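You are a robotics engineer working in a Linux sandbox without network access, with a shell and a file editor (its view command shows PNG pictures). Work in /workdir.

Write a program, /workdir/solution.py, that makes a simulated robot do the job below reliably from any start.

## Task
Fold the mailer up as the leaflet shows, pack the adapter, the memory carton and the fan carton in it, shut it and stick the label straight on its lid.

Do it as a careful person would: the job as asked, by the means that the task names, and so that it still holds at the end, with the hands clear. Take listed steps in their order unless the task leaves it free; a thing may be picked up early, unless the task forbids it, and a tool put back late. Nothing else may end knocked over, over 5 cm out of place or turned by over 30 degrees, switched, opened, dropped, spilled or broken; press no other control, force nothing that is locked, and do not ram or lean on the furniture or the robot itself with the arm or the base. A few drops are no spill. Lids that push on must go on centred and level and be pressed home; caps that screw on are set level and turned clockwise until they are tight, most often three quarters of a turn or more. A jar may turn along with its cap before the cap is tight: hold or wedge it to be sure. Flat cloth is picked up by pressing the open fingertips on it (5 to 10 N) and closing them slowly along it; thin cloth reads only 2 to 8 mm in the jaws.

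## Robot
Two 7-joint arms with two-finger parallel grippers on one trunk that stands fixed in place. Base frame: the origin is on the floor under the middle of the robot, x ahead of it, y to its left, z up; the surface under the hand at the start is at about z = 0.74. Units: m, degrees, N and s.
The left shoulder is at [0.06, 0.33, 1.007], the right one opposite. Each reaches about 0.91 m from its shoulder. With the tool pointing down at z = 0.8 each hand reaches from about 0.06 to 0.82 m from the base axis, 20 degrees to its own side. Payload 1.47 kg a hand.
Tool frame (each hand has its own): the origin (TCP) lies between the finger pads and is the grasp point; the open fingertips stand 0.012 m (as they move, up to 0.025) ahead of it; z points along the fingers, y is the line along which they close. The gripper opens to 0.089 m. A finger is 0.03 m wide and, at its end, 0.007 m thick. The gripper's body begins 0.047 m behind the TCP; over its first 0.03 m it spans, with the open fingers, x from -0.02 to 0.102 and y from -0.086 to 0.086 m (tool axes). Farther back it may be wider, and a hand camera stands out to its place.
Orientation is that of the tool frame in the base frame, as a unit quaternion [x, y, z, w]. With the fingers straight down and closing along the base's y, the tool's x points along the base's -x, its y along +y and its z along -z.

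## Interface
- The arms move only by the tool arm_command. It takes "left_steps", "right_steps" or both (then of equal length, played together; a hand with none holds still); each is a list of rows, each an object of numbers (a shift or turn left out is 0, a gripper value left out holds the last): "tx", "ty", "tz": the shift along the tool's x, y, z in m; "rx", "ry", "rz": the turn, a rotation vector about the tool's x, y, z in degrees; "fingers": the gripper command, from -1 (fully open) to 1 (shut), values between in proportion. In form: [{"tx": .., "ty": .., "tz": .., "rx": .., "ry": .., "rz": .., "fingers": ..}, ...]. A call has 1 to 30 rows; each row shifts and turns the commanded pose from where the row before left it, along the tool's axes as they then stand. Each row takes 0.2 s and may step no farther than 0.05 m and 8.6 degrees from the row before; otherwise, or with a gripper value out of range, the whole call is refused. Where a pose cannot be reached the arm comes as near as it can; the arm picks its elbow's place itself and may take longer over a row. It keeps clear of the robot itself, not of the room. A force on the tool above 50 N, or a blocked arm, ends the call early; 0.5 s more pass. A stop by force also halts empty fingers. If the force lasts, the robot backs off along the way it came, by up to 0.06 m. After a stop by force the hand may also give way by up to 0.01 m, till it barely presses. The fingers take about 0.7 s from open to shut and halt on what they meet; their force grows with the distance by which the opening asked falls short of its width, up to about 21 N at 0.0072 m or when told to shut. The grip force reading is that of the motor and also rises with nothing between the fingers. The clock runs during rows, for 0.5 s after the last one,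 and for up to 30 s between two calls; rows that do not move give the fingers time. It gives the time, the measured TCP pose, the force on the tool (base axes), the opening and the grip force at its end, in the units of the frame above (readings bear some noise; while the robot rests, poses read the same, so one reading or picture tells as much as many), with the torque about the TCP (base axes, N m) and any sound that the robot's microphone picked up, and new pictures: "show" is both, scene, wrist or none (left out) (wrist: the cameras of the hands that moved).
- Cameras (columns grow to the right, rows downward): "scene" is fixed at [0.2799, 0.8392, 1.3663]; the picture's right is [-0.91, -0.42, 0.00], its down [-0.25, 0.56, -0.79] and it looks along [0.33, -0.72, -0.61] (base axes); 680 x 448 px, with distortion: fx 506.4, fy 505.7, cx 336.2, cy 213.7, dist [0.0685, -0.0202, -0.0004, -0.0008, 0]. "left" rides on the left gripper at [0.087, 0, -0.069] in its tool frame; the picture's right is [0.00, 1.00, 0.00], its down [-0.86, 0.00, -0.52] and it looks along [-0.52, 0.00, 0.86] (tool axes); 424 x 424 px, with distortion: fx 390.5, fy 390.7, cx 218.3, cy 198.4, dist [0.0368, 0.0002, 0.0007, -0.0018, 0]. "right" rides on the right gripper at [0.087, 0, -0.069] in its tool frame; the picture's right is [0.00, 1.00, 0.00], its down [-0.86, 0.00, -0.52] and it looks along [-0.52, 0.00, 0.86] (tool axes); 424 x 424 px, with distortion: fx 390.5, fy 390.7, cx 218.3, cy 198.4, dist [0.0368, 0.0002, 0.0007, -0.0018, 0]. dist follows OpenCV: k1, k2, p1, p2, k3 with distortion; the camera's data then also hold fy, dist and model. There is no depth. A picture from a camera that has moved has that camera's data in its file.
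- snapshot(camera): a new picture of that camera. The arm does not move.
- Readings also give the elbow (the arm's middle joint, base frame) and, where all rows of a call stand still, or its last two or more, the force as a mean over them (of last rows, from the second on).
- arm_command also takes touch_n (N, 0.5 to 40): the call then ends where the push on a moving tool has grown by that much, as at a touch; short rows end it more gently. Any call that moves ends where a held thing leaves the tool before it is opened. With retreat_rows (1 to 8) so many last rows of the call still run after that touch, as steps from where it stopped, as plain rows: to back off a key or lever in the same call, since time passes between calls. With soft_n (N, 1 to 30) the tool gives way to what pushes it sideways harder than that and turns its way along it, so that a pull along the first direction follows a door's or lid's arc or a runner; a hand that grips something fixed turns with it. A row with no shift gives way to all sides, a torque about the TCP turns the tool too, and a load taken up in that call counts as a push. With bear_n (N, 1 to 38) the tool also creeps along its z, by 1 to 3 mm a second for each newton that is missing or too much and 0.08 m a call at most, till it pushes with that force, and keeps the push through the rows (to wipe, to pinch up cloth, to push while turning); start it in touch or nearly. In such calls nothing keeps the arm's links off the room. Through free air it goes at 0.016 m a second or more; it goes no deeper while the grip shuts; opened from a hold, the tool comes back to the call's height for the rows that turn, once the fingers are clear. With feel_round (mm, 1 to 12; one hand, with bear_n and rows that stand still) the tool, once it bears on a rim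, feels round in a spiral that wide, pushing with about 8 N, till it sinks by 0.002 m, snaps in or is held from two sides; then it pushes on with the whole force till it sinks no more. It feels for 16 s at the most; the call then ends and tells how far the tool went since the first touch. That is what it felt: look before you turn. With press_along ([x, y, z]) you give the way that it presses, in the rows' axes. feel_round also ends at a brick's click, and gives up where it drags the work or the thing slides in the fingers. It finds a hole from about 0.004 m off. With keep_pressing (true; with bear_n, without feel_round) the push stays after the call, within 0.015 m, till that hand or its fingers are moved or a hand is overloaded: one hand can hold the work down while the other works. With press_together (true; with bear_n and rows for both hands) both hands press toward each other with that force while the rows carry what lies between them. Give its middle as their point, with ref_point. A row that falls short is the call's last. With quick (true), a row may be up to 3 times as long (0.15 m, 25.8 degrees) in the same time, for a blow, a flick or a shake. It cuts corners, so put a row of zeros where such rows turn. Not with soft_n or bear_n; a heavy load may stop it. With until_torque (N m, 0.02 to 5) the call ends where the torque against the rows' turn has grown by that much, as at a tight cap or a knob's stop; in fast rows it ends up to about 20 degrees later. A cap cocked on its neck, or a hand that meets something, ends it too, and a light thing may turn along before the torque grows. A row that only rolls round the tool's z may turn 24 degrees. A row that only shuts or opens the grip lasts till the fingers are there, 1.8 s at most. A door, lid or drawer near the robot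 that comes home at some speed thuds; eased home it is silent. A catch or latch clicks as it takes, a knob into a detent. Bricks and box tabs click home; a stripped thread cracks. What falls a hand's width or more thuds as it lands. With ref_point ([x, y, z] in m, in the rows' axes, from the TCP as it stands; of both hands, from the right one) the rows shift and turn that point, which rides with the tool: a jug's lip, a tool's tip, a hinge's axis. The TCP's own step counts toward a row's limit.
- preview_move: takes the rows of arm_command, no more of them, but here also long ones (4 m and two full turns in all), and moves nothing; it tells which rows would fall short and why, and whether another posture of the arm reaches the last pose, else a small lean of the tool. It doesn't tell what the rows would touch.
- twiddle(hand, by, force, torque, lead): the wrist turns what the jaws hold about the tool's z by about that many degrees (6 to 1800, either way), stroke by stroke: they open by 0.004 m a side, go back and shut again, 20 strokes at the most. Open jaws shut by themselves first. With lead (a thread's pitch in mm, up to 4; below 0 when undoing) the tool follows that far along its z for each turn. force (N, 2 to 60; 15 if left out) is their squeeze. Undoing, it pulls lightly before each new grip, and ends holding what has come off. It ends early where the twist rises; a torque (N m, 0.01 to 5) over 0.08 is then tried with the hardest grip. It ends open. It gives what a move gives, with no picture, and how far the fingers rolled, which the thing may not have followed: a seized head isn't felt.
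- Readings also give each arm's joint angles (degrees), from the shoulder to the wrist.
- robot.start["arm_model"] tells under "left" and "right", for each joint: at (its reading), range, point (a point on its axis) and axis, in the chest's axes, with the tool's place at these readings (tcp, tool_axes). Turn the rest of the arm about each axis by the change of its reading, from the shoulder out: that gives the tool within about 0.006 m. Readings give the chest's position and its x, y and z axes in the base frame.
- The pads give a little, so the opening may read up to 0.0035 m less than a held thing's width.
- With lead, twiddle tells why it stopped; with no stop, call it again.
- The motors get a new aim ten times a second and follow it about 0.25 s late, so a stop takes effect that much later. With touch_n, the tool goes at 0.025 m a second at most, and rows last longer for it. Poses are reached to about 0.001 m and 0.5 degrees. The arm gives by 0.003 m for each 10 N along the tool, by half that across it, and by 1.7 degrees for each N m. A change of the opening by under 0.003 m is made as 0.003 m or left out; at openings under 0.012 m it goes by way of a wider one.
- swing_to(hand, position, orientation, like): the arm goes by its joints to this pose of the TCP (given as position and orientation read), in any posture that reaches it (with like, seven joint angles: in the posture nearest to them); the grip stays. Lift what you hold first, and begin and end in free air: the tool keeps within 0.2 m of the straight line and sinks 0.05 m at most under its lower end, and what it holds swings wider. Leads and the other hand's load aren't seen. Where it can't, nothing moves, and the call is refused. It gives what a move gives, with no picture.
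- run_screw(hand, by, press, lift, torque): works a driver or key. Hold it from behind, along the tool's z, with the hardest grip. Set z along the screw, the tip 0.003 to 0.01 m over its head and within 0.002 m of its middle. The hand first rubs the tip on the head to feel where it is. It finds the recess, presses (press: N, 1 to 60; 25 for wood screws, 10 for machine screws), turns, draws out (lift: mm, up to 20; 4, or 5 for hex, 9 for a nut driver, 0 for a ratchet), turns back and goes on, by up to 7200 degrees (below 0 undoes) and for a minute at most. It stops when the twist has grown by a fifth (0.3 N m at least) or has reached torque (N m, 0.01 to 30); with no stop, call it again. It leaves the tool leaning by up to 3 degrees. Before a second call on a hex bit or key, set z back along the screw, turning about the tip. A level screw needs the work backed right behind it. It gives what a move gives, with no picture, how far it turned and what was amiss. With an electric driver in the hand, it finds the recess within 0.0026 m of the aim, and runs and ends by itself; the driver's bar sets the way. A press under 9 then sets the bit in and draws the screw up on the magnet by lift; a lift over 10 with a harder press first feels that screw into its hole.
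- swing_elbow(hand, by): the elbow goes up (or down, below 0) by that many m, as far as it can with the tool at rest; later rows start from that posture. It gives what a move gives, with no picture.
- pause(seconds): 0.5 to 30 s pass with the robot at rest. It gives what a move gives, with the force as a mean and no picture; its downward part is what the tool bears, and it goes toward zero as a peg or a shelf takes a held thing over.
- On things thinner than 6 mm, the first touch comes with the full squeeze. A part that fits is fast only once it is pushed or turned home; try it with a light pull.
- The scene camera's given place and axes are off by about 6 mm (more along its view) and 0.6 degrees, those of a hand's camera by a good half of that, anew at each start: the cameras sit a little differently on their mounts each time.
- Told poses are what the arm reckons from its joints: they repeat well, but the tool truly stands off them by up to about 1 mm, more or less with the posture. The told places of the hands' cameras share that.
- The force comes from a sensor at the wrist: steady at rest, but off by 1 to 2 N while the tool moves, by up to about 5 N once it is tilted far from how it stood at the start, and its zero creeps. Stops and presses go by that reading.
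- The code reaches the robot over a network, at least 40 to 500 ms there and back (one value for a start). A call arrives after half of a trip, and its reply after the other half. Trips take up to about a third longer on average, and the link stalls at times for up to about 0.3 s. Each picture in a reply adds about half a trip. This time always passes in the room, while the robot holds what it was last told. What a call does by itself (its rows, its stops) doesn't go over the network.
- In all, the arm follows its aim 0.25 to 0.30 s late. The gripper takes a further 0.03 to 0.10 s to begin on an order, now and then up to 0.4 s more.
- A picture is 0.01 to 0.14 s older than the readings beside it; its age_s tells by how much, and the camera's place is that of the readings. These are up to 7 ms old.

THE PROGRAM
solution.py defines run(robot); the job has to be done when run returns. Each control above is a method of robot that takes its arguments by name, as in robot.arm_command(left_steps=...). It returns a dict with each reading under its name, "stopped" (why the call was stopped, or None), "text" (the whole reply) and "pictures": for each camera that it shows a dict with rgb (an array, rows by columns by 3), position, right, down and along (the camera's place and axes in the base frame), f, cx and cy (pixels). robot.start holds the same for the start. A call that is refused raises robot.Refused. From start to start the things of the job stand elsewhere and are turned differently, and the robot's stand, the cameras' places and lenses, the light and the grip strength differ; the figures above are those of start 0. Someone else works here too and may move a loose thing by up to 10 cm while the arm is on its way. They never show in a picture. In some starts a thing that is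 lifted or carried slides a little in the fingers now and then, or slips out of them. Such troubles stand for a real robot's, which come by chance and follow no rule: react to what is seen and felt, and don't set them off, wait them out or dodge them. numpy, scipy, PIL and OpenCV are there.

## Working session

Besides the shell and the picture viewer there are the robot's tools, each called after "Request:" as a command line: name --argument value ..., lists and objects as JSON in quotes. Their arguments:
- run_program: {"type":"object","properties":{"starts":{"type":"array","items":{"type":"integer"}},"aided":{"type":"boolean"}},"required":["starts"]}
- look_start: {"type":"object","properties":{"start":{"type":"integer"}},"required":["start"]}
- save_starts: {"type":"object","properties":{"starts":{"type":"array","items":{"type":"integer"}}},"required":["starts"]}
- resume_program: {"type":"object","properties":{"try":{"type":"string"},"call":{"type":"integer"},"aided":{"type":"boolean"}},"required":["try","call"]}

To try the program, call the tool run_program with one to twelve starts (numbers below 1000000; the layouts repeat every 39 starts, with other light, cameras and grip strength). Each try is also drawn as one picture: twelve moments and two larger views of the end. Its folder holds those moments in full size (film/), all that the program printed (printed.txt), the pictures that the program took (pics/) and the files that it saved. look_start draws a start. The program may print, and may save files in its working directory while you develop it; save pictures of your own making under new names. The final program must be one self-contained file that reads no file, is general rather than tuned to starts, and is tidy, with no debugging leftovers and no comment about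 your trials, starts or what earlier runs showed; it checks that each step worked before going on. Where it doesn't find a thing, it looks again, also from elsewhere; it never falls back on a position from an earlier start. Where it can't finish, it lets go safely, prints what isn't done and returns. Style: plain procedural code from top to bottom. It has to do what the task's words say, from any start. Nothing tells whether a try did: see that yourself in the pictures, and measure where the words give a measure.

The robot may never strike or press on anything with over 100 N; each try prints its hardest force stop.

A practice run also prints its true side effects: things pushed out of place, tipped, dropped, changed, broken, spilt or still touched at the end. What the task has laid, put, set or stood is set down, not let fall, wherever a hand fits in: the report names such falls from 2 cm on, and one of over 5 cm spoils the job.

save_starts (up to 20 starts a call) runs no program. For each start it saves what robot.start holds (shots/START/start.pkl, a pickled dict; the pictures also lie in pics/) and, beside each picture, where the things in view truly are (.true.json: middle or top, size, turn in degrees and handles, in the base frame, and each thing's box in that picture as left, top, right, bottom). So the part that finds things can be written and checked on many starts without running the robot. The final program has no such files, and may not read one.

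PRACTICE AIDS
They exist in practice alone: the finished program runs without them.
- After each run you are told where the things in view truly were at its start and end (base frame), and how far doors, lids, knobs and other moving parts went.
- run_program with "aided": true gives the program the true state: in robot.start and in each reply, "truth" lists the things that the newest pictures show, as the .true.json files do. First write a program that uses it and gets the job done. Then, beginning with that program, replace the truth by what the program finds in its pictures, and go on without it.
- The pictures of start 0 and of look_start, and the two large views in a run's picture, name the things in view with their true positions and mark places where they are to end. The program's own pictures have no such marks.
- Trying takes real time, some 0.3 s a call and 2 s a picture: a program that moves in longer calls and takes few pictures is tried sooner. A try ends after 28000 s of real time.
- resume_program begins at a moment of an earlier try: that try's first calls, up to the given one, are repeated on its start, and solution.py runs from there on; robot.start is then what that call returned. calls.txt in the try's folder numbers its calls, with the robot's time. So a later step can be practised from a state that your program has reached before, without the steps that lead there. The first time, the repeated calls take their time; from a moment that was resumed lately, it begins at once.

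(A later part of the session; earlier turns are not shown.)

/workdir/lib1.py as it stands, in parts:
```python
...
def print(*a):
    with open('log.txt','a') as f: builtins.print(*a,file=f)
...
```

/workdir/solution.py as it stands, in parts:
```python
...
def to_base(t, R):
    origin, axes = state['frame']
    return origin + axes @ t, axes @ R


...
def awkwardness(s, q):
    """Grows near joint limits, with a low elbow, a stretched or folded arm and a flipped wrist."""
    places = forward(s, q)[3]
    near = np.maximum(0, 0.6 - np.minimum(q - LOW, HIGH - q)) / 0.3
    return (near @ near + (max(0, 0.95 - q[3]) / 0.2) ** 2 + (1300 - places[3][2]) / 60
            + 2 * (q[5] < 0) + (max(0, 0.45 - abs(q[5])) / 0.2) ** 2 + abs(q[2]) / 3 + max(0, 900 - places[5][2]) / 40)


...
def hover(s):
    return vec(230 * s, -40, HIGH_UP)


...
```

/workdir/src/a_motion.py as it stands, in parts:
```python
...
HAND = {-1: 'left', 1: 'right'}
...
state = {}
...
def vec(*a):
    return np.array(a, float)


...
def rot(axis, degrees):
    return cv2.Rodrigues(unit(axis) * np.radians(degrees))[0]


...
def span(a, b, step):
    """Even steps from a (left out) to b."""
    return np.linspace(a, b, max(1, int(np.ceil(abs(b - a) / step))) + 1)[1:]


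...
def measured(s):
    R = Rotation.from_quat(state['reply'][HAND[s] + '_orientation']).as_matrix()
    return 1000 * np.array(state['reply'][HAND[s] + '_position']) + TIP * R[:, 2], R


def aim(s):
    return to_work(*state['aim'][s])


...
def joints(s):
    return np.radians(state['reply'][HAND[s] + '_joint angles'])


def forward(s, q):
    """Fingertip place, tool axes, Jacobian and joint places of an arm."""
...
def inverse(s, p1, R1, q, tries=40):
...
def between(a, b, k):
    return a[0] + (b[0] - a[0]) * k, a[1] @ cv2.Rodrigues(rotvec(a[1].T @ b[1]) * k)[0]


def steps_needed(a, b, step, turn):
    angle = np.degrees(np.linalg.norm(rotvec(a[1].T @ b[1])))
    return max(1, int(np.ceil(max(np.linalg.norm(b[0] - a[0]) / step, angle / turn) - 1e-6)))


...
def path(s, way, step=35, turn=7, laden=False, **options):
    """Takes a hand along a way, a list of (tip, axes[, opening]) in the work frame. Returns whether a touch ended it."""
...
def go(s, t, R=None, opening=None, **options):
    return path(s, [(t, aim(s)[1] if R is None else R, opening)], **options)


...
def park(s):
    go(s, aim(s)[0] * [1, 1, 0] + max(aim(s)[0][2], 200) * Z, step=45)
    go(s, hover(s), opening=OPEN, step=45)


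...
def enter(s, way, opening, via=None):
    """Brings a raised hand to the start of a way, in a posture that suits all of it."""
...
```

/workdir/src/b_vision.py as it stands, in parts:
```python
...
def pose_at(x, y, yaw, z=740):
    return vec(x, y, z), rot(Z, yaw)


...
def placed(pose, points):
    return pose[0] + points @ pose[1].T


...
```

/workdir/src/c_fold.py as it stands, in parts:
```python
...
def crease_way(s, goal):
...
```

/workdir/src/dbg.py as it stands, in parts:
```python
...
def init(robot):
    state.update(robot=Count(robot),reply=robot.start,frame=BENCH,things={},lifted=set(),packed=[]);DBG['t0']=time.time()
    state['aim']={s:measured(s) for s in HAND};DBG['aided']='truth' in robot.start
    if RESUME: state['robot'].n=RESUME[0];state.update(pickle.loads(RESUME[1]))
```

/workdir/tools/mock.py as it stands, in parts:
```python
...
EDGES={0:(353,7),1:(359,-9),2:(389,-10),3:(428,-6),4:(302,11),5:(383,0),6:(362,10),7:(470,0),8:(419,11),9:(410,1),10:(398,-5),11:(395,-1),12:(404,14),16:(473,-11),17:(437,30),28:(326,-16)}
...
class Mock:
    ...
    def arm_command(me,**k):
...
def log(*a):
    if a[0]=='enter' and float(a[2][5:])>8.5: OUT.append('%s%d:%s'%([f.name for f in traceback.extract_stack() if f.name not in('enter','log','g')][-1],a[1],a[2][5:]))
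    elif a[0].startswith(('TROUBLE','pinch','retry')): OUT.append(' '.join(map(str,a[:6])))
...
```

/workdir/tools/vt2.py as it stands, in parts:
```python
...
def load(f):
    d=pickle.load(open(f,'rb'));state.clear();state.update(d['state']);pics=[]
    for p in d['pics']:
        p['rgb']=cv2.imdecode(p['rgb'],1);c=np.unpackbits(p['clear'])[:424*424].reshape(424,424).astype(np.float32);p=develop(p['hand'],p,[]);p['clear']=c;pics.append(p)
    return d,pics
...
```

View /workdir/v/a.png

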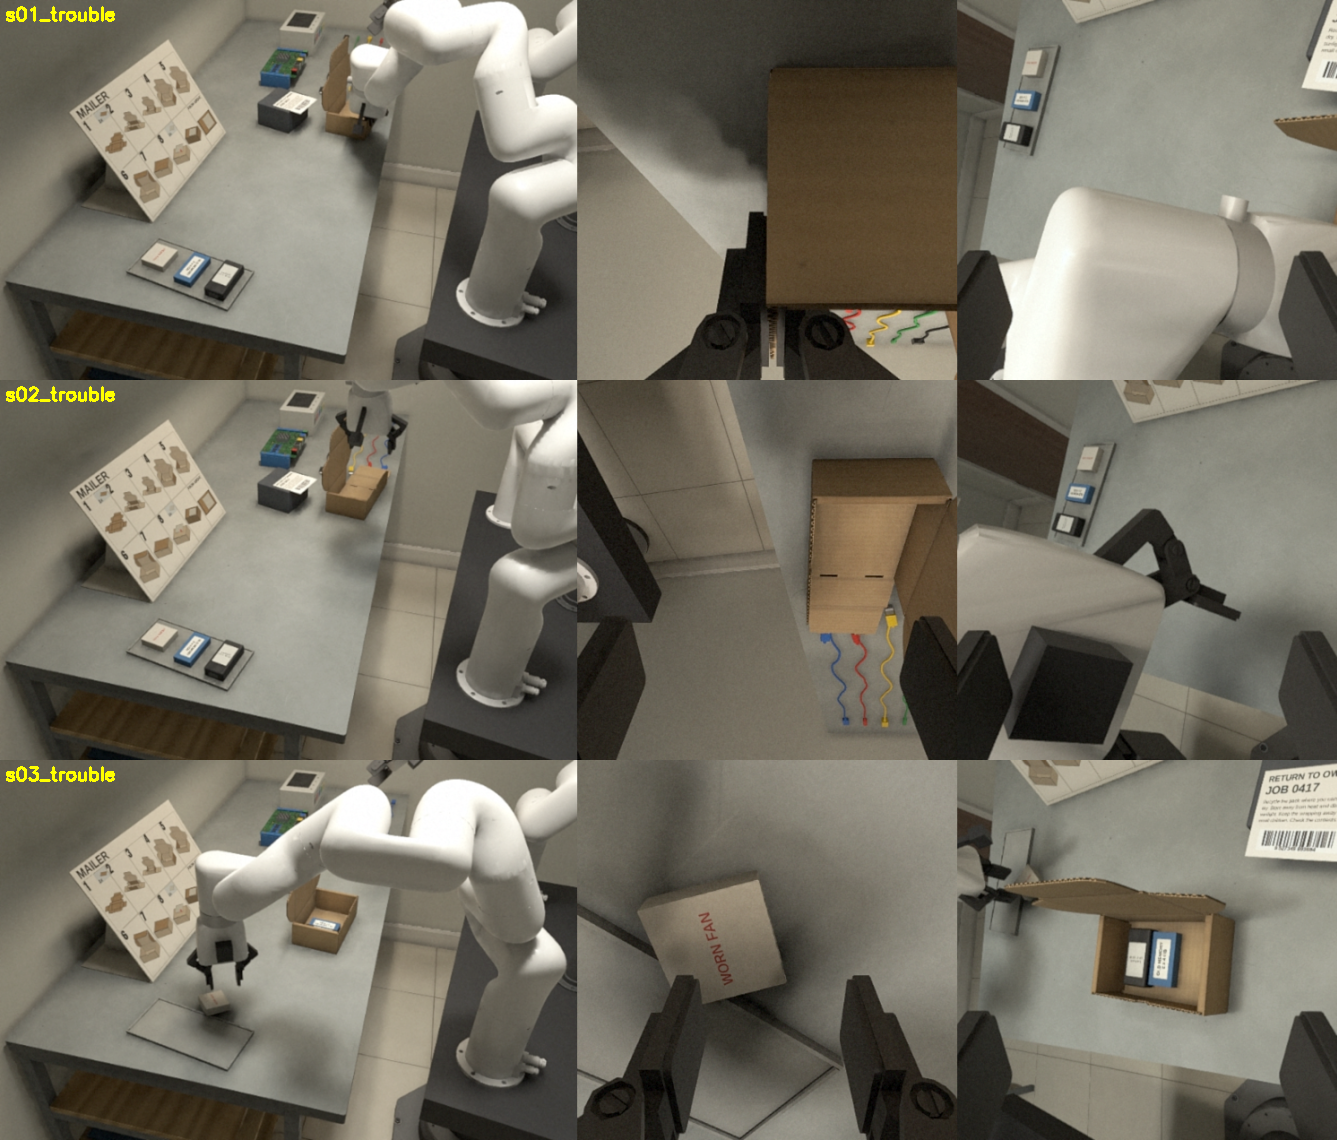

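```bash
cd /workdir && cat > r2.py <<'E'

def run(robot):
    state.clear()
    init(robot); state['aim'] = {s: measured(s) for s in HAND}
    data=[]
    go(1, vec(450,-500,400))
    for s,fr in ((-1,pose_at(423,-125,-90,860)),(-1,pose_at(430,0,-90,860)),(-1,pose_at(524,0,-90,860))):
        state['frame']=fr
        lift, over, fold, inward = crease_way(s, pose_at(fr[0][0]+70,0,-90,860))
        way=lift+over+fold+inward
        try:
            enter(s, way, 50)
            log('start',np.degrees(joints(s)).round())
            state['reply']=state['robot'].arm_command(left_steps=[{}]*10);log('still',np.degrees(joints(s)).round())
            seq=[(state['aim'][s],joints(s))]
            dense=[between(a,b,k) for a,b in zip(way,way[1:]) for k in span(0,1,1/steps_needed(a,b,20,7))]
            data.append(seq)
            for i,p in enumerate(dense):
                go(s,*p);seq.append((state['aim'][s],joints(s)))
                if i%8==0: log(i,np.degrees(joints(s)).round(),np.array(state['reply']['left_elbow'])*1000)
        except Trouble as e: log(e)
        park(s)
    pickle.dump(data,open('ik.pkl','wb'))
E
./mk r2.py; cat tools/mock.py; cat mockall
```

```text
import sys,glob,pickle,os;sys.path.insert(0,'tools')
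from lay import things as true_things
EDGES={0:(353,7),1:(359,-9),2:(389,-10),3:(428,-6),4:(302,11),5:(383,0),6:(362,10),7:(470,0),8:(419,11),9:(410,1),10:(398,-5),11:(395,-1),12:(404,14),16:(473,-11),17:(437,30),28:(326,-16)}
import re,json;EDGES={**{int(k):tuple(v) for k,v in json.load(open('tools/edges.json')).items()},**EDGES}
for f in glob.glob('runs/*/log.txt'):
    m=re.search(r'edge (\d+) (-?\d+)',open(f).read())
    if m: EDGES[int(re.search(r'start(\d+)',f)[1])%39]=int(m[1]),int(m[2])
exec(open('solution.py').read())
PIC=pickle.load(open('runs/076_start7/m01.pkl','rb'))['pics'][0];PIC['rgb']=cv2.imdecode(PIC['rgb'],1)
NEAR={};Q={}
def edge_points(parts): return np.vstack([a+(b-a)*k for P in parts for a in P for b in P for k in(0,.25,.5)])
HP={w:np.unique(edge_points(hand_parts((np.zeros(3),np.eye(3)),w)).round(),axis=0) for w in range(0,100,10)}
def boxes():
    l=tp('label');yield 'feeder',l,vec(0,41,-37.5),vec(59,55,37.5)
    if not inside('lay_label'): yield 'feeder',l,vec(0,0,0),vec(51,46,1)
    for n in ITEMS:
        if np.linalg.norm(WHERE[n][0]-tp(n)[0])<1 and not inside('bring','rake'): yield 'item',tp(n),vec(0,0,-15),vec(*ITEMS[n][:2],30)/2
    m=tp('memory carton')
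    if not inside('bring','rake'): yield 'tray',(m[0]*[1,1,0]+744.5*Z,m[1]),0,vec(56,120,4.5)
def who(): return ([f.name for f in traceback.extract_stack() if f.name not in('go','path','f','g','arm_command','near','who','check','swing_to','enter','withdraw','park','swing','moved','carry','pin')])[-1]
CLOUD={}
def near(tag,P,r=0):
    if '-c' in sys.argv and tag!='card': W=(P-state['frame'][0])@state['frame'][1];CLOUD.setdefault((who(),r),[]).append(W[W[:,2]-r<85])
    for n,pose,c,h in boxes():
        e=abs((P-pose[0])@pose[1]-c)-h;d=(np.linalg.norm(np.maximum(e,0),axis=1)+np.minimum(e.max(1),0)-r).min()
        if d<(12 if tag!='card' else 4) and not(n=='feeder' and d>1 and inside('peel_label')): k=who()+':'+tag+'/'+n;NEAR[k]=min(NEAR.get(k,99),d)
def arm_points(s):
    p,R,_,pl=forward(s,Q[s]);k=np.linspace(0,1,8)[:,None]
    return np.vstack([pl[3]+(pl[5]-pl[3])*k,p-R[:,2]*(120+170*k)])
def check(s,p,R,w):
    p=1000*p+TIP*R[:,2]
    if s in Q:
        q=inverse(s,p,R,Q[s])
        if q is None: NEAR[who()+':ik%d'%s]=0
        else: Q[s]=q
        if p[2]<950: near('arm',arm_points(s),55)
        if -s in Q:
            d=np.linalg.norm(arm_points(s)[:,None]-arm_points(-s),axis=2).min()-110
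            if d<25: k=who()+':arms';NEAR[k]=min(NEAR.get(k,99),d)
    if p[2]<900: near('hand',placed((p,R),HP[int(round(w*100))*10]))
def moved(a,b,angles):
    P=np.vstack(folded(angles))
    for k in np.linspace(.1,1,10): near('card',placed(between(a,b,k),P))
class Mock:
    class Refused(Exception): pass
    def __init__(me):
        me.p={h:(vec(.45,-.3*s,1.05),ori(-Z,-X)) for s,h in HAND.items()};me.w={h:.089 for h in me.p};me.t=0;me.start=me.out()
    def out(me,stopped=None):
        o=dict(stopped=stopped,text='',clock=me.t,heard=None)
        for h,(p,R) in me.p.items(): o.update({h+'_position':p.tolist(),h+'_orientation':Rotation.from_matrix(R).as_quat(),h+'_contact_force':[0,0,0],h+'_torque':[0,0,0],h+'_width':max(me.w[h]+.004*inside('bring'),.008 if inside('roll_side') else .003 if 'label' not in ''.join(f.name for f in traceback.extract_stack()) else .0004),h+'_grasp_force':10,h+'_joint angles':[0]*7})
        return o
    def arm_command(me,**k):
        for h in me.p:
            for r in k.get(h+'_steps',[]):
                p,R=me.p[h];d=vec(*[r.get(a,0) for a in('tx','ty','tz')]);w=vec(*[r.get(a,0) for a in('rx','ry','rz')])
                if np.linalg.norm(d)>.05 or np.linalg.norm(w)>8.6: raise me.Refused('row')
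                me.p[h]=p+R@d,R@cv2.Rodrigues(np.radians(w))[0];me.t+=.2
                if 'fingers' in r: me.w[h]=(1-r['fingers'])*.04445
                check(1 if h=='right' else -1,*me.p[h],me.w[h])
        me.t+=.7;o=me.out('changed by as much as was asked' if 'touch_n' in k and not inside('bring','rake','fold_ears') else None)
        if o['stopped']: o['heard']='click, click'
        return o
    def pause(me,seconds): me.t+=seconds;return me.out()
    def swing_to(me,hand,position,orientation,like=None): me.t+=3;me.p[hand]=vec(*position),Rotation.from_quat(orientation).as_matrix();s=1 if hand=='right' else -1;Q[s]=np.radians(like);check(s,*me.p[hand],me.w[hand]);return me.out()
    def snapshot(me,camera): return {**me.out(),'pictures':{camera:dict(PIC)}}
REAL='-v' in sys.argv
def stub(name,f):
    old=globals()[name]
    def g(*a,**k):
        if REAL: old(*a,**k)
        return f(*a,**k)
    globals()[name]=g
def tp(n): t=TT[n];return pose_at(1000*t['centre'][0],1000*t['centre'][1],t['yaw'],740 if n=='mailer' else 1000*t['foot_top_z'][1])
def inside(*n): return any(f.name in n for f in traceback.extract_stack())
stub('search_mailer',lambda *a:tp('mailer'));stub('fit_mailer',lambda pics,angles,pose,free=(),**k:(pose,{**{n:0 for n in free},**angles},1))
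stub('fit_creases',lambda pics,angles,pose,free:(pose,{**{n:0 for n in free},**angles},1))
stub('find_edge',lambda p:((placed(pose_at(0,0,EDGES[L][1]-90),EDGES[L][0]*Y),rot(Z,EDGES[L][1]-90)),9))
stub('search_thing',lambda n,pic,near,reach:(1,WHERE.get(n,(near,state['frame'][1]))))
stub('fit_thing',lambda n,pics,pose:(1 if not inside('in_box') or np.linalg.norm(to_work(*pose)[0])<90 else 0,pose))
def wrap(name,after):
    old=globals()[name]
    def g(*a): o=old(*a);after(*a);return o
    globals()[name]=g
wrap('rake',lambda n,pose:(OUT.append('rake'),WHERE.update({n:shifted(pose,-(distance_out(pose)-690)*unit((pose[0]-[60,330,0])*[1,1,0]))})))
wrap('bring',lambda n,pose,x:WHERE.update({n:to_base(vec(x,0,20),rot(Z,90))}));wrap('slide_left',lambda n,a,x:WHERE.update({n:to_base(vec(x,0,20),rot(Z,90))}))
def wrap2(name):
    old=globals()[name]
    def g(*a): f=state['frame'];o=old(*a);moved(f,state['frame'],{**state['angles'],**({'front':66,'back':36} if inside('crease_walls') else {})});return o
    globals()[name]=g
wrap2('carry');wrap2('drag_blank')
def log(*a):
    if a[0]=='enter' and float(a[2][5:])>8.5: OUT.append('%s%d:%s'%([f.name for f in traceback.extract_stack() if f.name not in('enter','log','g')][-1],a[1],a[2][5:]))
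    elif a[0].startswith(('TROUBLE','pinch','retry')): OUT.append(' '.join(map(str,a[:6])))
def mark(n):
    if n in('crease_walls','fold_side') and '-s' in sys.argv: OUT.append('%s(%.0f,%.0f,%.0f)'%(n[0].upper(),*state['frame'][0][:2],yaw_of(state['frame'][1])))
def report(*a):pass
report_thing=trace=report;TRIES=1
for L in [int(a) for a in sys.argv[1:] if a.isdigit()] or sorted(EDGES):
    TT=true_things(L);OUT=[]
    for f in glob.glob('runs/*/m01.pkl')+glob.glob('runs/*/d.pkl'):
        if int(re.search(r'start(\d+)',f)[1])%39==L and len({*ITEMS,'label'}-set(TT)): d=pickle.load(open(f,'rb'));TT={**(d['T'] if 'm01' in f else d[1]),**TT}
    WHERE={n:tp(n) for n in [*ITEMS,'label']};state.clear();NEAR.clear();Q.clear();r=Mock();t=time.time();run(r);print(L,*OUT,*['%s=%.0f'%kv for kv in NEAR.items()],flush=True)

if '-c' in sys.argv: pickle.dump(CLOUD,open('/tmp/cloud.pkl','wb'))
#!/bin/bash
cd /workdir; export OMP_NUM_THREADS=1 OPENBLAS_NUM_THREADS=1
python3 tools/mock.py "$@" $(seq 0 19) > /tmp/m1.txt 2>&1 & python3 tools/mock.py "$@" $(seq 20 38) > /tmp/m2.txt 2>&1; wait; cat /tmp/m1.txt /tmp/m2.txt | sed "s/Trouble('a place is out of reach')/REACH/;s/'//g;s/:[0-9]\{3,4\}\([],]\)/\1/g" | grep -v '^The mailer'| sed 's/hold ([-0-9, ]*) [0-6]\.. *$//' | awk 'NF>1'
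```

Request:
run_program --starts '[2]' --aided true

```text
start 2: the program ran to its end; ended at 247 s after 248 calls; force stops 0; side effects: none; picture: runs/100_start2/film.png
truly, at the start (base frame, m): mailer middle [0.5, -0.113, 0.741], turned -121.0 degrees; adapter middle [0.725, 0.214, 0.758], turned 1.0 degrees; mailer inside top [0.503, -0.115, 0.743], turned -121.0 degrees; memory carton middle [0.726, 0.138, 0.754], turned 1.0 degrees; fan carton middle [0.728, 0.057, 0.755], turned 1.0 degrees; label middle [0.513, -0.477, 0.815], turned -120.0 degrees; mailer right outer wall middle [0.436, -0.22, 0.741], turned to -0.0 degrees (shut 90.0, open 0.0); mailer right wall top middle [0.418, -0.25, 0.741], turned to 0.0 degrees (shut 90.0, open 0.0); mailer right back ear middle [0.517, -0.258, 0.741], turned to 0.0 degrees (shut 90.0, open 0.0); mailer right inner wall middle [0.4, -0.279, 0.741], turned to 0.0 degrees (shut 90.0, open 0.0); mailer right front ear middle [0.364, -0.166, 0.741], turned to -0.0 degrees (shut 90.0, open 0.0); mailer back wall middle [0.578, -0.159, 0.741], turned to -0.0 degrees (shut 90.0, open 0.0); mailer right lid wing middle [0.6, -0.296, 0.741], turned to 0.0 degrees (shut 90.0, open 0.0); mailer front wall middle [0.423, -0.066, 0.741], turned to 0.0 degrees (shut 90.0, open 0.0); mailer lid middle [0.654, -0.205, 0.741], turned to -0.0 degrees (shut 90.0, open 0.0); label feeder middle [0.545, -0.496, 0.777], turned -120.0 degrees
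truly, at the end (base frame, m): mailer middle [0.5, -0.113, 0.741], turned -121.0 degrees; adapter middle [0.725, 0.214, 0.758], turned 1.0 degrees; mailer inside top [0.503, -0.115, 0.743], turned -121.0 degrees; memory carton middle [0.726, 0.138, 0.754], turned 1.0 degrees; fan carton middle [0.728, 0.057, 0.755], turned 1.0 degrees; label middle [0.513, -0.477, 0.815], turned -120.0 degrees; label feeder middle [0.545, -0.496, 0.777], turned -120.0 degrees; yellow plug middle [0.432, -0.669, 0.746], turned -10.0 degrees
truly, parts that move: mailer right outer wall turns from 90 (shut) to 0 (open) degrees: -0 at the start, -0 to -0 on the way, -0 at the end; mailer right wall top turns from 90 (shut) to 0 (open) degrees: 0 at the start, 0 to 0 on the way, 0 at the end; mailer right back ear turns from 90 (shut) to 0 (open) degrees: 0 at the start, 0 to 0 on the way, 0 at the end; mailer right inner wall turns from 90 (shut) to 0 (open) degrees: 0 at the start, 0 to 0 on the way, 0 at the end; mailer right front ear turns from 90 (shut) to 0 (open) degrees: -0 at the start, -0 to -0 on the way, -0 at the end; mailer back wall turns from 90 (shut) to 0 (open) degrees: -0 at the start, -0 to -0 on the way, -0 at the end; mailer right lid wing turns from 90 (shut) to 0 (open) degrees: 0 at the start, 0 to 0 on the way, 0 at the end; mailer front wall turns from 90 (shut) to 0 (open) degrees: 0 at the start, 0 to 0 on the way, 0 at the end
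```

```bash
cd /workdir && ./lg 60
```

```text
--- 100_start2
start [50 -20 14 143 -37 30 -2]
still [50 -20 14 143 -37 30 -2]
0 [49 -18 16 144 -41 28 2] [20.9 352 1301]
8 [37 -5 21 144 -67 18 25] [66.1 302.1 1302.8]
16 [41 -11 16 142 -45 21 1] [44.9 324.2 1303.9]
24 [45 -9 8 132 -24 27 -23] [58 323 1305.1]
32 [41 12 -2 95 15 63 -57] [146 257.9 1283.1]
40 [47 -8 5 129 -7 34 -35] [65 317.9 1304.2]
48 [46 -6 9 139 -14 22 -25] [68 308.7 1304]
56 [42 7 3 120 24 50 -58] [125 266.9 1290.8]
64 [40 19 -2 105 32 70 -63] [171 237 1266.9]
72 [48 -6 5 143 -19 17 -23] [73 309.1 1303.8]
start [44 -46 11 163 -17 29 -29]
still [44 -46 11 163 -17 29 -29]
0 [42 -44 12 165 -18 24 -27] [-72 434.8 1252]
8 [20 -29 27 170 -28 0 -18] [-44 343.1 1285.9]
16 [35 -33 10 163 -23 14 -29] [-40.9 388.9 1281]
24 [42 -27 -2 150 -15 25 -43] [-4 391.2 1291]
32 [49 0 -22 109 16 64 -69] [107.1 306 1300]
40 [51 -25 -11 145 -7 35 -48] [18 398 1294.1]
48 [49 -25 -7 157 -9 22 -42] [15.1 392.1 1295]
56 [61 -6 -28 134 21 52 -68] [89.1 329 1303.2]
64 [58 10 -33 118 33 75 -77] [134.1 265.9 1288]
72 [51 -20 -10 158 -13 16 -41] [35 375.9 1299.9]
start [72 -33 -31 150 -54 29 -14]
still [72 -33 -31 151 -54 29 -14]
0 [70 -30 -31 152 -58 25 -11] [49.8 440.1 1283.2]
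8 [58 -9 -28 149 -84 5 15] [80 345 1304.1]
16 [66 -18 -34 148 -54 14 -16] [68.1 387 1298.9]
24 [82 -17 -49 135 -31 25 -39] [91.9 388.1 1296.8]
32 [67 28 -59 85 41 80 -86] [164.9 200 1252.8]
40 [93 -18 -58 130 -20 35 -46] [108 392.9 1294]
48 [89 -16 -55 143 -24 22 -41] [101.9 383 1297]
56 [142 -24 -110 117 -3 55 -56] [196 371.9 1269.1]
64 [155 -38 -120 98 -4 75 -52] [262.9 375.1 1219.9]
72 [92 -9 -59 143 -15 16 -48] [105.9 348.9 1299.9]
```

```bash
cd /workdir && cat > tools/ikfit.py <<'E'
import pickle
exec(open('src/a_motion.py').read())
np.set_printoptions(precision=2,suppress=True,linewidth=200)
D=pickle.load(open('runs/100_start2/ik.pkl','rb'))
for seq in D:
    q=seq[0][1];print()
    for i,((p,R),qr) in enumerate(seq):
        q=inverse(-1,p,R,q)
        if i%10==0 or i==len(seq)-1: print(i,np.degrees(q).round(),np.degrees(qr).round())
# null-space residual per step
A=[];b=[]
for seq in D:
    for (_,a),(_,c) in zip(seq,seq[1:]):
        m=(a+c)/2;J=forward(-1,m)[2];n=np.linalg.svd(J)[2][-1];n*=np.sign(n[0])
        b.append(n@(c-a));A.append(np.r_[n*(c-a),n*m,n])
A=np.array(A);b=np.array(b);print('rms',np.degrees(b.std()),np.degrees(b.mean()));print(np.degrees(b[:80]).round(1))
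E
python3 tools/ikfit.py
```

```text
0 [ 51. -20.  14. 143. -37.  30.  -2.] [ 50. -20.  14. 143. -37.  30.  -2.]
10 [ 37.  -6.  21. 144. -64.  18.  22.] [ 37.  -6.  21. 144. -64.  18.  22.]
20 [ 42. -12.  14. 139. -41.  22.  -5.] [ 42. -12.  14. 139. -40.  22.  -6.]
30 [ 45.   7.  -3. 103.  12.  56. -55.] [ 43.   7.  -1. 103.  12.  56. -55.]
40 [ 51.  -7.   1. 127.  -8.  34. -36.] [ 47.  -7.   4. 127.  -7.  34. -37.]
50 [ 51.  -5.   5. 140. -16.  20. -24.] [ 46.  -5.   9. 140. -16.  20. -24.]
60 [ 43.  18.  -4. 106.  32.  68. -62.] [ 42.  18.  -2. 106.  32.  68. -63.]
70 [ 54.  -1.  -2. 133.   9.  30. -45.] [ 51.  -1.   2. 134.   8.  30. -45.]
80 [ 52. -13. -15. 151.  -7.  15. -50.] [ 49. -13. -11. 151.  -4.  15. -52.]

0 [ 44. -46.  11. 163. -17.  29. -29.] [ 44. -46.  11. 163. -17.  29. -29.]
10 [ 24. -30.  23. 169. -29.   3. -19.] [ 23. -30.  24. 169. -28.   2. -19.]
20 [ 37. -32.   6. 159. -22.  17. -33.] [ 36. -32.   7. 159. -22.  17. -33.]
30 [ 53.  -6. -23. 117.  11.  57. -66.] [ 50.  -6. -20. 117.  12.  57. -66.]
40 [ 52. -25. -13. 143.  -8.  35. -48.] [ 51. -24. -12. 143.  -7.  35. -49.]
50 [ 51. -24.  -8. 158. -11.  20. -41.] [ 49. -24.  -6. 158. -10.  20. -42.]
60 [ 62.   9. -37. 119.  32.  73. -76.] [ 57.   8. -31. 119.  32.  72. -76.]
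70 [ 66. -19. -26. 149.   0.  31. -52.] [ 61. -18. -22. 150.   3.  31. -54.]
76 [ 59. -12. -23. 150. -10.  15. -48.] [ 54. -12. -18. 150.  -7.  15. -51.]

0 [ 72. -33. -31. 150. -54.  29. -13.] [ 72. -33. -31. 151. -54.  29. -14.]
10 [ 60. -11. -30. 150. -78.   6.   8.] [ 58. -11. -29. 150. -78.   6.   9.]
20 [ 71. -19. -38. 144. -49.  17. -22.] [ 72. -19. -39. 144. -50.  17. -22.]
30 [ 81.  23. -69.  95.  39.  70. -87.] [ 79.  21. -65.  96.  36.  69. -86.]
40 [ 145.   18. -118.  127.   34.   40.  -86.] [ 94. -17. -60. 128. -19.  36. -48.]
50 [ 152.   18. -115.  142.   44.   26.  -90.] [ 90. -15. -56. 144. -24.  20. -41.]
60 [ 155.  -36. -122.   99.   -3.   73.  -54.] [ 153.  -38. -119.   99.   -6.   73.  -52.]
70 [ 131.   11. -100.  132.   35.   39.  -85.] [107.  -9. -75. 134.   3.  33. -61.]
76 [103.  10. -71. 132.  35.  21. -90.] [ 98.   8. -66. 133.  31.  20. -86.]
rms 1.0190808759278112 0.06112807724861861
[-0.2 -0.2 -0.2 -0.3 -0.3 -0.3 -0.1 -0.  -0.2  0.  -0.1 -0.1 -0.  -0.1 -0.  -0.1 -0.  -0.  -0.1 -0.  -0.  -0.1 -0.  -0.  -0.1  0.2  0.1  0.  -0.  -0.  -0.   0.  -0.1 -0.1 -0.1 -0.1 -0.1 -0.1 -0.1
 -0.  -0.1 -0.1 -0.  -0.1 -0.  -0.1 -0.  -0.2  0.  -0.1 -0.1  0.2  0.  -0.   0.  -0.1 -0.1  7.2 -0.1 -0.1 -0.2 -0.2 -0.1 -0.1 -0.2 -0.1 -0.2 -0.1 -0.2 -0.2 -0.1 -0.1 -0.2 -0.  -0.2 -0.1 -0.3 -0.
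 -0.1 -0.1]
```

```bash
cd /workdir && ./mk r1.py && cat > tools/ik2.py <<'E'
exec(open('solution.py').read())
for s,q0,fr,goal in ((-1,[59,-50,-19,154,-37,41,-32],(423,-125,-90.1),(495,-5,-91)),(-1,[-22,-14,17,119,-146,-45,63],(524,0,-89.8),(560,36,-90)),(1,[46,-48,-31,152,-33,36,-53],(524,2,-94.8),(560,36,-90)),(1,[-17,-28,19,131,-142,-48,63],(416,69,-84),(485,69,-89))):
    state['frame']=pose_at(*fr);W=sum(crease_way(s,pose_at(*goal)),[]);t,R=W[-1];W=[(hover(s),W[0][1])]+W+[(t-70*R[:,2],R)]
    way=[to_base(*w) for w in W];dense=[between(a,b,k) for a,b in zip(way,way[1:]) for k in span(0,1,1/steps_needed(a,b,30,6))]
    q=np.radians(q0);print()
    for i,p in enumerate(dense):
        q1=inverse(s,*p,q)
        if q1 is None: print('fail',i);break
        sv=np.linalg.svd(forward(s,q1)[2])[1][-1]
        if i%7==0 or sv<25 or i>len(dense)-4: print(i,np.degrees(q1).round(),'%.0f'%sv,'%.0f'%np.degrees(abs(q1-q).max()),'%.1f'%awkwardness(s,q1))
        q=q1
E
python3 tools/ik2.py | tr -s ' ' | sed 's/\. / /g' | paste - - | cut -c1-140
```

```text
	0 [ 59 -47 -17 156 -38 37 -27.] 120 5 1.3
7 [ 46 -10 12 149 -67 18 25.] 53 10 0.4	14 [ 45 17 14 137 -111 24 68.] 66 2 0.6
21 [ 43 9 13 139 -97 19 51.] 56 3 0.7	28 [ 40 4 11 137 -81 15 31.] 49 3 1.0
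35 [ 25 11 20 121 3 30 -50.] 89 7 0.4	42 [ 28 8 19 127 -3 23 -44.] 74 7 0.3
49 [ 36 5 15 139 -27 11 -18.] 43 3 1.8	56 [ 48 14 1 139 -60 4 14.] 30 5 4.0
63 [ -1 30 48 125 -7 30 -41.] 106 6 1.2	70 [ -2 51 48 100 1 60 -46.] 100 4 2.5
77 [ -2 32 49 123 -5 33 -42.] 108 4 1.4	84 [ 24 17 25 138 -29 7 -17.] 47 8 3.2
88 [ 59 15 -15 139 -68 -2 20.] 20 3 6.8	89 [ 57 15 -18 141 -71 -5 19.] 15 3 5.9
90 [ 54 14 -20 142 -73 -7 17.] 10 3 5.1	91 [ 49 14 -20 143 -75 -9 14.] 7 5 4.5
92 [ 41 14 -16 143 -79 -11 13.] 5 8 4.2	93 [ 9 7 19 151 -50 -5 -16.] 10 35 5.5
94 [-62 5 92 155 -36 -1 -29.] 15 73 7.4	95 [-86 13 114 155 -52 7 -18.] 45 23 3.6
	0 [ -21 -15 19 124 -145 -41 64.] 64 5 2.1
7 [ -28 -13 58 138 -141 -13 82.] 29 12 3.6	9 [ -50 -7 84 141 -134 -2 76.] 24 12 6.9
10 [ -86 -8 124 140 -150 2 95.] 24 40 5.3	14 [-109 -18 150 135 -169 8 118.] 50 1 6.7
21 [-103 -12 140 132 -166 -1 110.] 30 1 9.8	28 [-110 -12 142 123 -167 -10 108.] 26 2 7.3
35 [-147 -39 163 73 -153 -57 97.] 73 12 6.9	fail 37
	0 [ 46 -46 -29 154 -34 32 -49.] 115 4 1.3
7 [ 16 -14 16 155 -68 2 9.] 23 17 4.5	14 [ 8 16 29 140 -132 19 72.] 62 2 0.9
21 [ 8 8 25 140 -118 10 57.] 41 3 2.2	28 [ 7 4 21 138 -94 4 29.] 28 5 3.8
31 [ 2 3 25 141 -46 3 -17.] 22 42 4.2	35 [-10 13 38 120 1 32 -61.] 85 8 0.5
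42 [ -9 9 39 127 0 24 -60.] 69 8 0.4	49 [ -5 4 39 143 -6 8 -50.] 32 2 2.6
53 [ 5 8 27 146 -27 2 -31.] 24 7 4.7	54 [ 10 9 20 146 -34 0 -25.] 22 7 5.3
55 [ 17 11 13 145 -40 -1 -19.] 21 7 6.8	56 [ 23 12 5 144 -46 -3 -14.] 20 8 6.1
57 [ 31 14 -3 144 -50 -6 -9.] 19 8 5.5	63 [-25 35 55 123 -15 36 -47.] 111 7 1.5
70 [-18 56 51 93 -8 70 -50.] 95 5 2.9	77 [-25 37 55 120 -14 40 -48.] 110 4 1.6
84 [-13 19 42 140 -29 8 -32.] 52 6 3.1	87 [ 38 15 -11 143 -59 -7 -0.] 15 28 5.1
88 [ 24 18 4 138 -55 -4 -8.] 22 15 6.1	90 [ 6 17 23 137 -46 1 -21.] 31 10 5.2
91 [ -5 13 35 141 -37 3 -29.] 31 12 4.3	92 [-19 8 52 144 -23 5 -40.] 27 17 3.7
	0 [ -15 -30 22 134 -140 -44 64.] 82 4 2.4
7 [ -14 -28 57 145 -126 -18 80.] 48 8 3.1	14 [ -17 24 67 150 -127 33 61.] 87 3 1.0
21 [ -30 5 77 147 -117 14 58.] 41 3 1.6	27 [ -36 -8 76 143 -104 -2 46.] 22 4 6.8
28 [-39 -10 77 143 -98 -5 40.] 15 6 5.8	29 [-38 -12 75 145 -86 -7 28.] 8 12 5.3
30 [-38 -10 76 145 -85 -6 26.] 9 1 5.6	31 [ -2 -5 44 150 -30 -0 -27.] 15 55 7.2
35 [ 18 4 22 128 13 31 -68.] 86 8 0.2	42 [ 19 1 23 135 12 23 -66.] 69 8 0.2
49 [ 22 -3 27 150 7 7 -56.] 33 2 2.8	51 [ 20 -2 29 153 2 3 -51.] 22 3 4.1
52 [ 19 -0 30 153 -7 1 -44.] 16 8 4.9	53 [ 18 1 28 153 -21 -0 -33.] 12 14 7.2
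54 [ 22 4 20 152 -39 -2 -17.] 12 19 6.7	55 [ 30 6 11 150 -55 -3 -3.] 13 16 6.3
56 [ 37 9 1 147 -70 -4 10.] 12 15 5.9	57 [ 44 11 -6 143 -86 -5 26.] 10 16 5.5
58 [ 7 12 33 149 -47 0 -14.] 22 40 5.5	63 [-23 34 64 132 -20 33 -42.] 109 6 1.4
70 [-15 54 57 104 -11 65 -46.] 105 4 2.8	77 [-23 37 63 129 -19 37 -43.] 111 4 1.6
84 [ -9 15 50 147 -33 5 -27.] 38 7 3.8	85 [ 4 12 36 149 -41 1 -19.] 25 13 5.3
86 [ 29 10 10 148 -58 -4 -2.] 14 26 6.0	87 [ 56 13 -18 140 -103 -7 45.] 8 47 5.1
88 [ 65 15 -29 140 -87 -10 30.] 3 16 4.5	89 [ 42 15 -6 140 -77 -4 19.] 13 23 5.9
90 [ 36 16 -1 138 -69 -3 10.] 18 9 6.4	91 [ 28 11 9 143 -57 -1 -1.] 20 12 7.1
92 [ 18 5 20 148 -40 1 -16.] 19 17 4.9	93 [ 14 -2 30 152 -11 3 -39.] 20 28 4.2
```

```bash
cd /workdir && cat tools/lay.py; cat > tools/clutter.py <<'E'
import sys,re,glob,json;sys.path.insert(0,'tools')
src=open('tools/mock.py').read();exec(src[:src.index('PIC=')])
names=set()
for L in range(39):
    T=true_things(L);names|=set(T);E=(placed(pose_at(0,0,EDGES[L][1]-90),EDGES[L][0]*Y),rot(Z,EDGES[L][1]-90))
    def w(n): return ((1000*np.array(T[n]['centre'])-E[0])@E[1])[:2].round()
    P=np.array([w(n) for n in T if 'plug' in n])
    print(L,EDGES[L],'mem',w('memory carton') if 'memory carton' in T else '','box',w('mailer'),'label',w('label') if 'label' in T else '',*(('plugs',len(P),P.min(0),P.max(0)[1],'dx',P[:,0].min()-w('label')[0], P[:,0].min()-w('mailer')[0]) if len(P) and 'label' in T else ()))
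print([n for n in names if not n.startswith('mailer')])
E
python3 tools/clutter.py | tr -s ' ' | sed 's/\. / /g;s/\.\]/]/g;s/\[ /[/g'
```

```text
import json,numpy as np,cv2
def R(a): a=np.radians(a);return np.array([[np.cos(a),-np.sin(a)],[np.sin(a),np.cos(a)]])
def things(s):
    T={}
    for c in ('scene','left','right'):
        for t in json.load(open(f'shots/{s}/pics/000_{c}.true.json'))['things']: T[t['name']]=t
    return T
if __name__=='__main__':
    tiles=[]
    for s in range(39):
        T=things(s);im=np.full((200,290,3),255,np.uint8)
        def px(P): P=np.array(P);return np.stack([145-P[:,1]*200,200-P[:,0]*200],1).astype(np.int32)
        def box(t,col,sz=None,off=(0,0)):
            w,h=sz or t['size'][:2];P=(np.array([[-w,-h],[w,-h],[w,h],[-w,h]])/2+off)@R(t['yaw']).T+t['centre'][:2];cv2.fillPoly(im,[px(P)],col)
        m=T.get('mailer')
        if m:
            for sz,off in (((.456,.12),(0,0)),((.292,.24),(0,0)),((.164,.41),(0,.09)),((.272,.08),(0,.185))): box(m,(110,160,210),sz,off)
        for n,c in (('grey work tray',(170,170,170)),('label feeder',(60,60,60)),('label',(200,220,220)),('adapter',(0,0,0)),('memory carton',(255,0,0)),('fan carton',(0,0,255))):
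            if n in T: box(T[n],c)
        for y in (.33,-.33): cv2.circle(im,tuple(px([[.06,y]])[0].tolist()),4,(0,0,0),-1)
        cv2.line(im,(0,100),(290,100),(200,255,200));cv2.line(im,(145,0),(145,200),(200,255,200))
        cv2.putText(im,str(s),(3,15),0,.5,(0,0,255));cv2.rectangle(im,(0,0),(289,199),(0,0,0));tiles.append(im)
    tiles+=[tiles[0]*0]*3
    cv2.imwrite('v/b.png',np.vstack([np.hstack(tiles[i:i+6]) for i in range(0,42,6)]))
0 (353, 7) mem [-403 336] box [-30 173] label [246 281]
1 (359, -9) mem [-344 244] box [-37 128] label [227 264]
2 (389, -10) mem [-262 302] box [24 123] label [381 199]
3 (428, -6) mem [-273 366] box [52 121] label [380 274]
4 (302, 11) mem [-441 197] box [-163 178] label [234 166]
5 (383, 0) mem [-364 255] box [-51 166] label [316 283]
6 (362, 10) mem [-363 192] box [-78 79] label [291 292]
7 (470, 0) mem [-370 300] box [-12 114] label [265 267]
8 (416, 11) mem [-320 187] box [-25 153] label [225 286]
9 (410, 1) mem [-398 145] box [-112 151] label [198 278]
10 (398, -5) mem [-262 188] box [90 158] label [364 249]
11 (395, -1) mem [-351 323] box [-19 85] label [201 286]
12 (404, 14) mem [-402 268] box [-44 111] label [212 280]
13 (323, 14) mem [-282 214] box [83 155] label [394 246]
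14 (416, 1) mem [-381 237] box [-19 185] label [289 270]
15 (368, 24) mem [-312 175] box [19 54] label [351 150]
16 (476, -11) mem [-237 244] box [126 131] label [410 216]
17 (437, 30) mem [-283 351] box [-4 139] label [373 197]
18 (365, 4) mem [-313 373] box [14 188] label [306 300]
19 (425, 14) mem [-352 286] box [-30 134] label [240 232]
20 (455, 7) mem [-397 252] box [-128 111] label [299 148]
21 (473, 1) mem [-416 175] box [-126 116] label [169 238]
22 (344, 7) mem [-378 253] box [-10 113] label [257 238]
23 (386, 8) mem [-293 221] box [38 97] label [333 271]
24 (353, -7) mem [-219 141] box [80 155] label [445 153]
25 (413, 11) mem [-343 158] box [-5 115] label [297 262]
26 (380, -6) mem [-319 191] box [34 100] label [316 230]
27 (413, 3) mem [-357 335] box [-82 132] label [180 277]
28 (326, -15) mem [-297 212] box [52 137] label [305 203]
29 (416, -1) mem [-261 241] box [102 165] label [327 257]
30 (464, 14) mem [-289 348] box [-39 117] label [250 281]
31 (416, -6) mem [-219 225] box [94 131] label [415 296]
32 (464, 4) mem [-382 198] box [-88 142] label [236 218]
33 (359, 0) mem [-279 333] box [51 133] label [372 219]
34 (326, 5) mem [-393 297] box [-63 135] label [277 235]
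35 (344, 10) mem [-234 240] box [90 163] label [358 231]
36 (317, 6) mem [-216 203] box [67 112] label [332 274]
37 (329, 9) mem [-204 183] box [156 174] label [416 284]
38 (359, -2) mem [-354 324] box [-120 143] label [294 215]
['grey work tray', 'fan carton', 'adapter', 'label feeder', 'memory carton', 'label']
```

```bash
cd /workdir && ./ed <<'E'
@c_
    """A pose for the mailer near the best place ... for turn in range(-21, 22, 3)]
=>
    """A pose for the mailer left of the feeder, near the best place, at one of these depths from the edge and with this room clear."""
    feeder = (state['things']['label'][0] - state['edge'][0]) @ state['edge'][1][:, 0]
    poses = [(placed(state['edge'], vec(feeder - gap, depth + abs(turn) * (depth > 85), 0)), state['edge'][1] @ rot(Z, turn))
             for gap in range(70, 600, 10) for depth in depths for turn in range(-21, 22, 3)]
@c_
    """Slides the mailer, which this hand holds ... step=12, turn=3)
=>
    """Slides the mailer, which this hand holds, to a new place; the other hand keeps its distance."""
    (t, R), idle = aim(s), aim(-s)
    go(s, t + 2 * Z)
    state['frame'] = goal
    if s * aim(-s)[0][0] > s * idle[0][0]:
        go(-s, *idle)
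    path(s, [(t + 2 * Z, R), (t, R)], step=12, turn=3)
    go(-s, *idle)
E
./mk r1.py; ./mockall -s | grep -v ^Stopped | cut -c1-200 | tee /tmp/st.txt
```

```text
0 C(475,62,-89) F(484,73,-89) F(500,25,-89)
1 C(458,-40,-99) F(458,-40,-99) F(498,25,-90) roll_side:hand/feeder=5
2 C(494,-7,-91) F(501,33,-91) F(500,23,-91)
3 C(524,-25,-90) F(530,25,-90) F(527,5,-90) rake rake-1:8.6 rake
4 C(425,191,-91) F(471,200,-88) F(489,112,-88) look:arms=21 press:hand/feeder=1 roll_side:hand/feeder=11
5 C(493,4,-90) F(493,34,-90) F(503,24,-90)
6 C(489,55,-89) F(489,55,-89) F(496,15,-89)
7 crease_walls-1:11.8 C(560,45,-90) F(560,45,-90) F(560,15,-90) rake-1:8.7 rake
8 C(500,112,-85) F(500,112,-85) F(519,45,-91)
9 C(499,51,-89) F(499,61,-89) F(500,21,-89)
10 C(484,-107,-92) F(484,-107,-92) F(496,3,-89) fold_ears:hand/item=11
11 C(486,30,-91) F(486,50,-91) F(495,20,-91)
12 C(499,174,-88) F(499,174,-88) F(514,44,-91)
13 C(482,44,-91) F(489,56,-91) F(499,17,-91)
14 C(506,-0,-89) F(505,40,-89) F(506,20,-89)
15 C(479,201,-87) F(479,201,-87) F(497,111,-87)
16 C(549,-189,-92) F(549,-189,-92) F(568,-91,-92) rake
17 C(511,211,-81) F(511,211,-81) F(536,168,-81) look:arms=-5
18 C(489,-2,-89) F(486,48,-89) F(498,19,-89)
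19 C(507,147,-88) F(507,147,-88) F(529,70,-91)
20 C(541,118,-89) F(541,118,-89) F(548,58,-89) press:hand/feeder=5
21 C(564,110,-92) F(564,120,-92) F(562,40,-89)
22 C(449,58,-92) F(487,134,-89) F(498,44,-89)
23 C(489,5,-91) F(488,15,-91) F(498,17,-91)
24 C(481,-175,-91) F(481,-175,-91) F(508,-67,-88) roll_side:hand/item=9
25 C(512,51,-88) F(511,72,-91) F(516,42,-91)
26 C(495,-38,-90) F(495,-38,-90) F(501,22,-90) roll_side:hand/feeder=2
27 C(503,76,-90) F(503,76,-90) F(505,26,-90)
28 C(417,-107,-90) F(417,-107,-90) F(484,-53,-90) press:arm/feeder=4 press:hand/feeder=-2
29 C(505,-36,-91) F(505,-36,-91) F(506,24,-91)
30 C(547,147,-88) F(544,157,-88) F(556,108,-88)
31 C(502,-118,-90) F(502,-118,-90) F(511,-38,-90)
32 C(554,103,-92) F(553,113,-92) F(555,43,-89) fold_ears:hand/item=11
33 C(489,-12,-90) F(489,-12,-90) F(499,18,-90)
34 C(456,93,-91) F(492,106,-88) F(502,27,-91) roll_side:hand/feeder=12
35 C(454,11,-95) F(454,11,-95) F(497,18,-89)
36 C(427,-47,-87) F(427,-47,-87) F(504,21,-90)
37 C(490,-40,-90) F(490,-40,-90) F(501,23,-90)
38 C(484,39,-89) F(484,49,-89) F(503,18,-89) press:hand/feeder=-0
```

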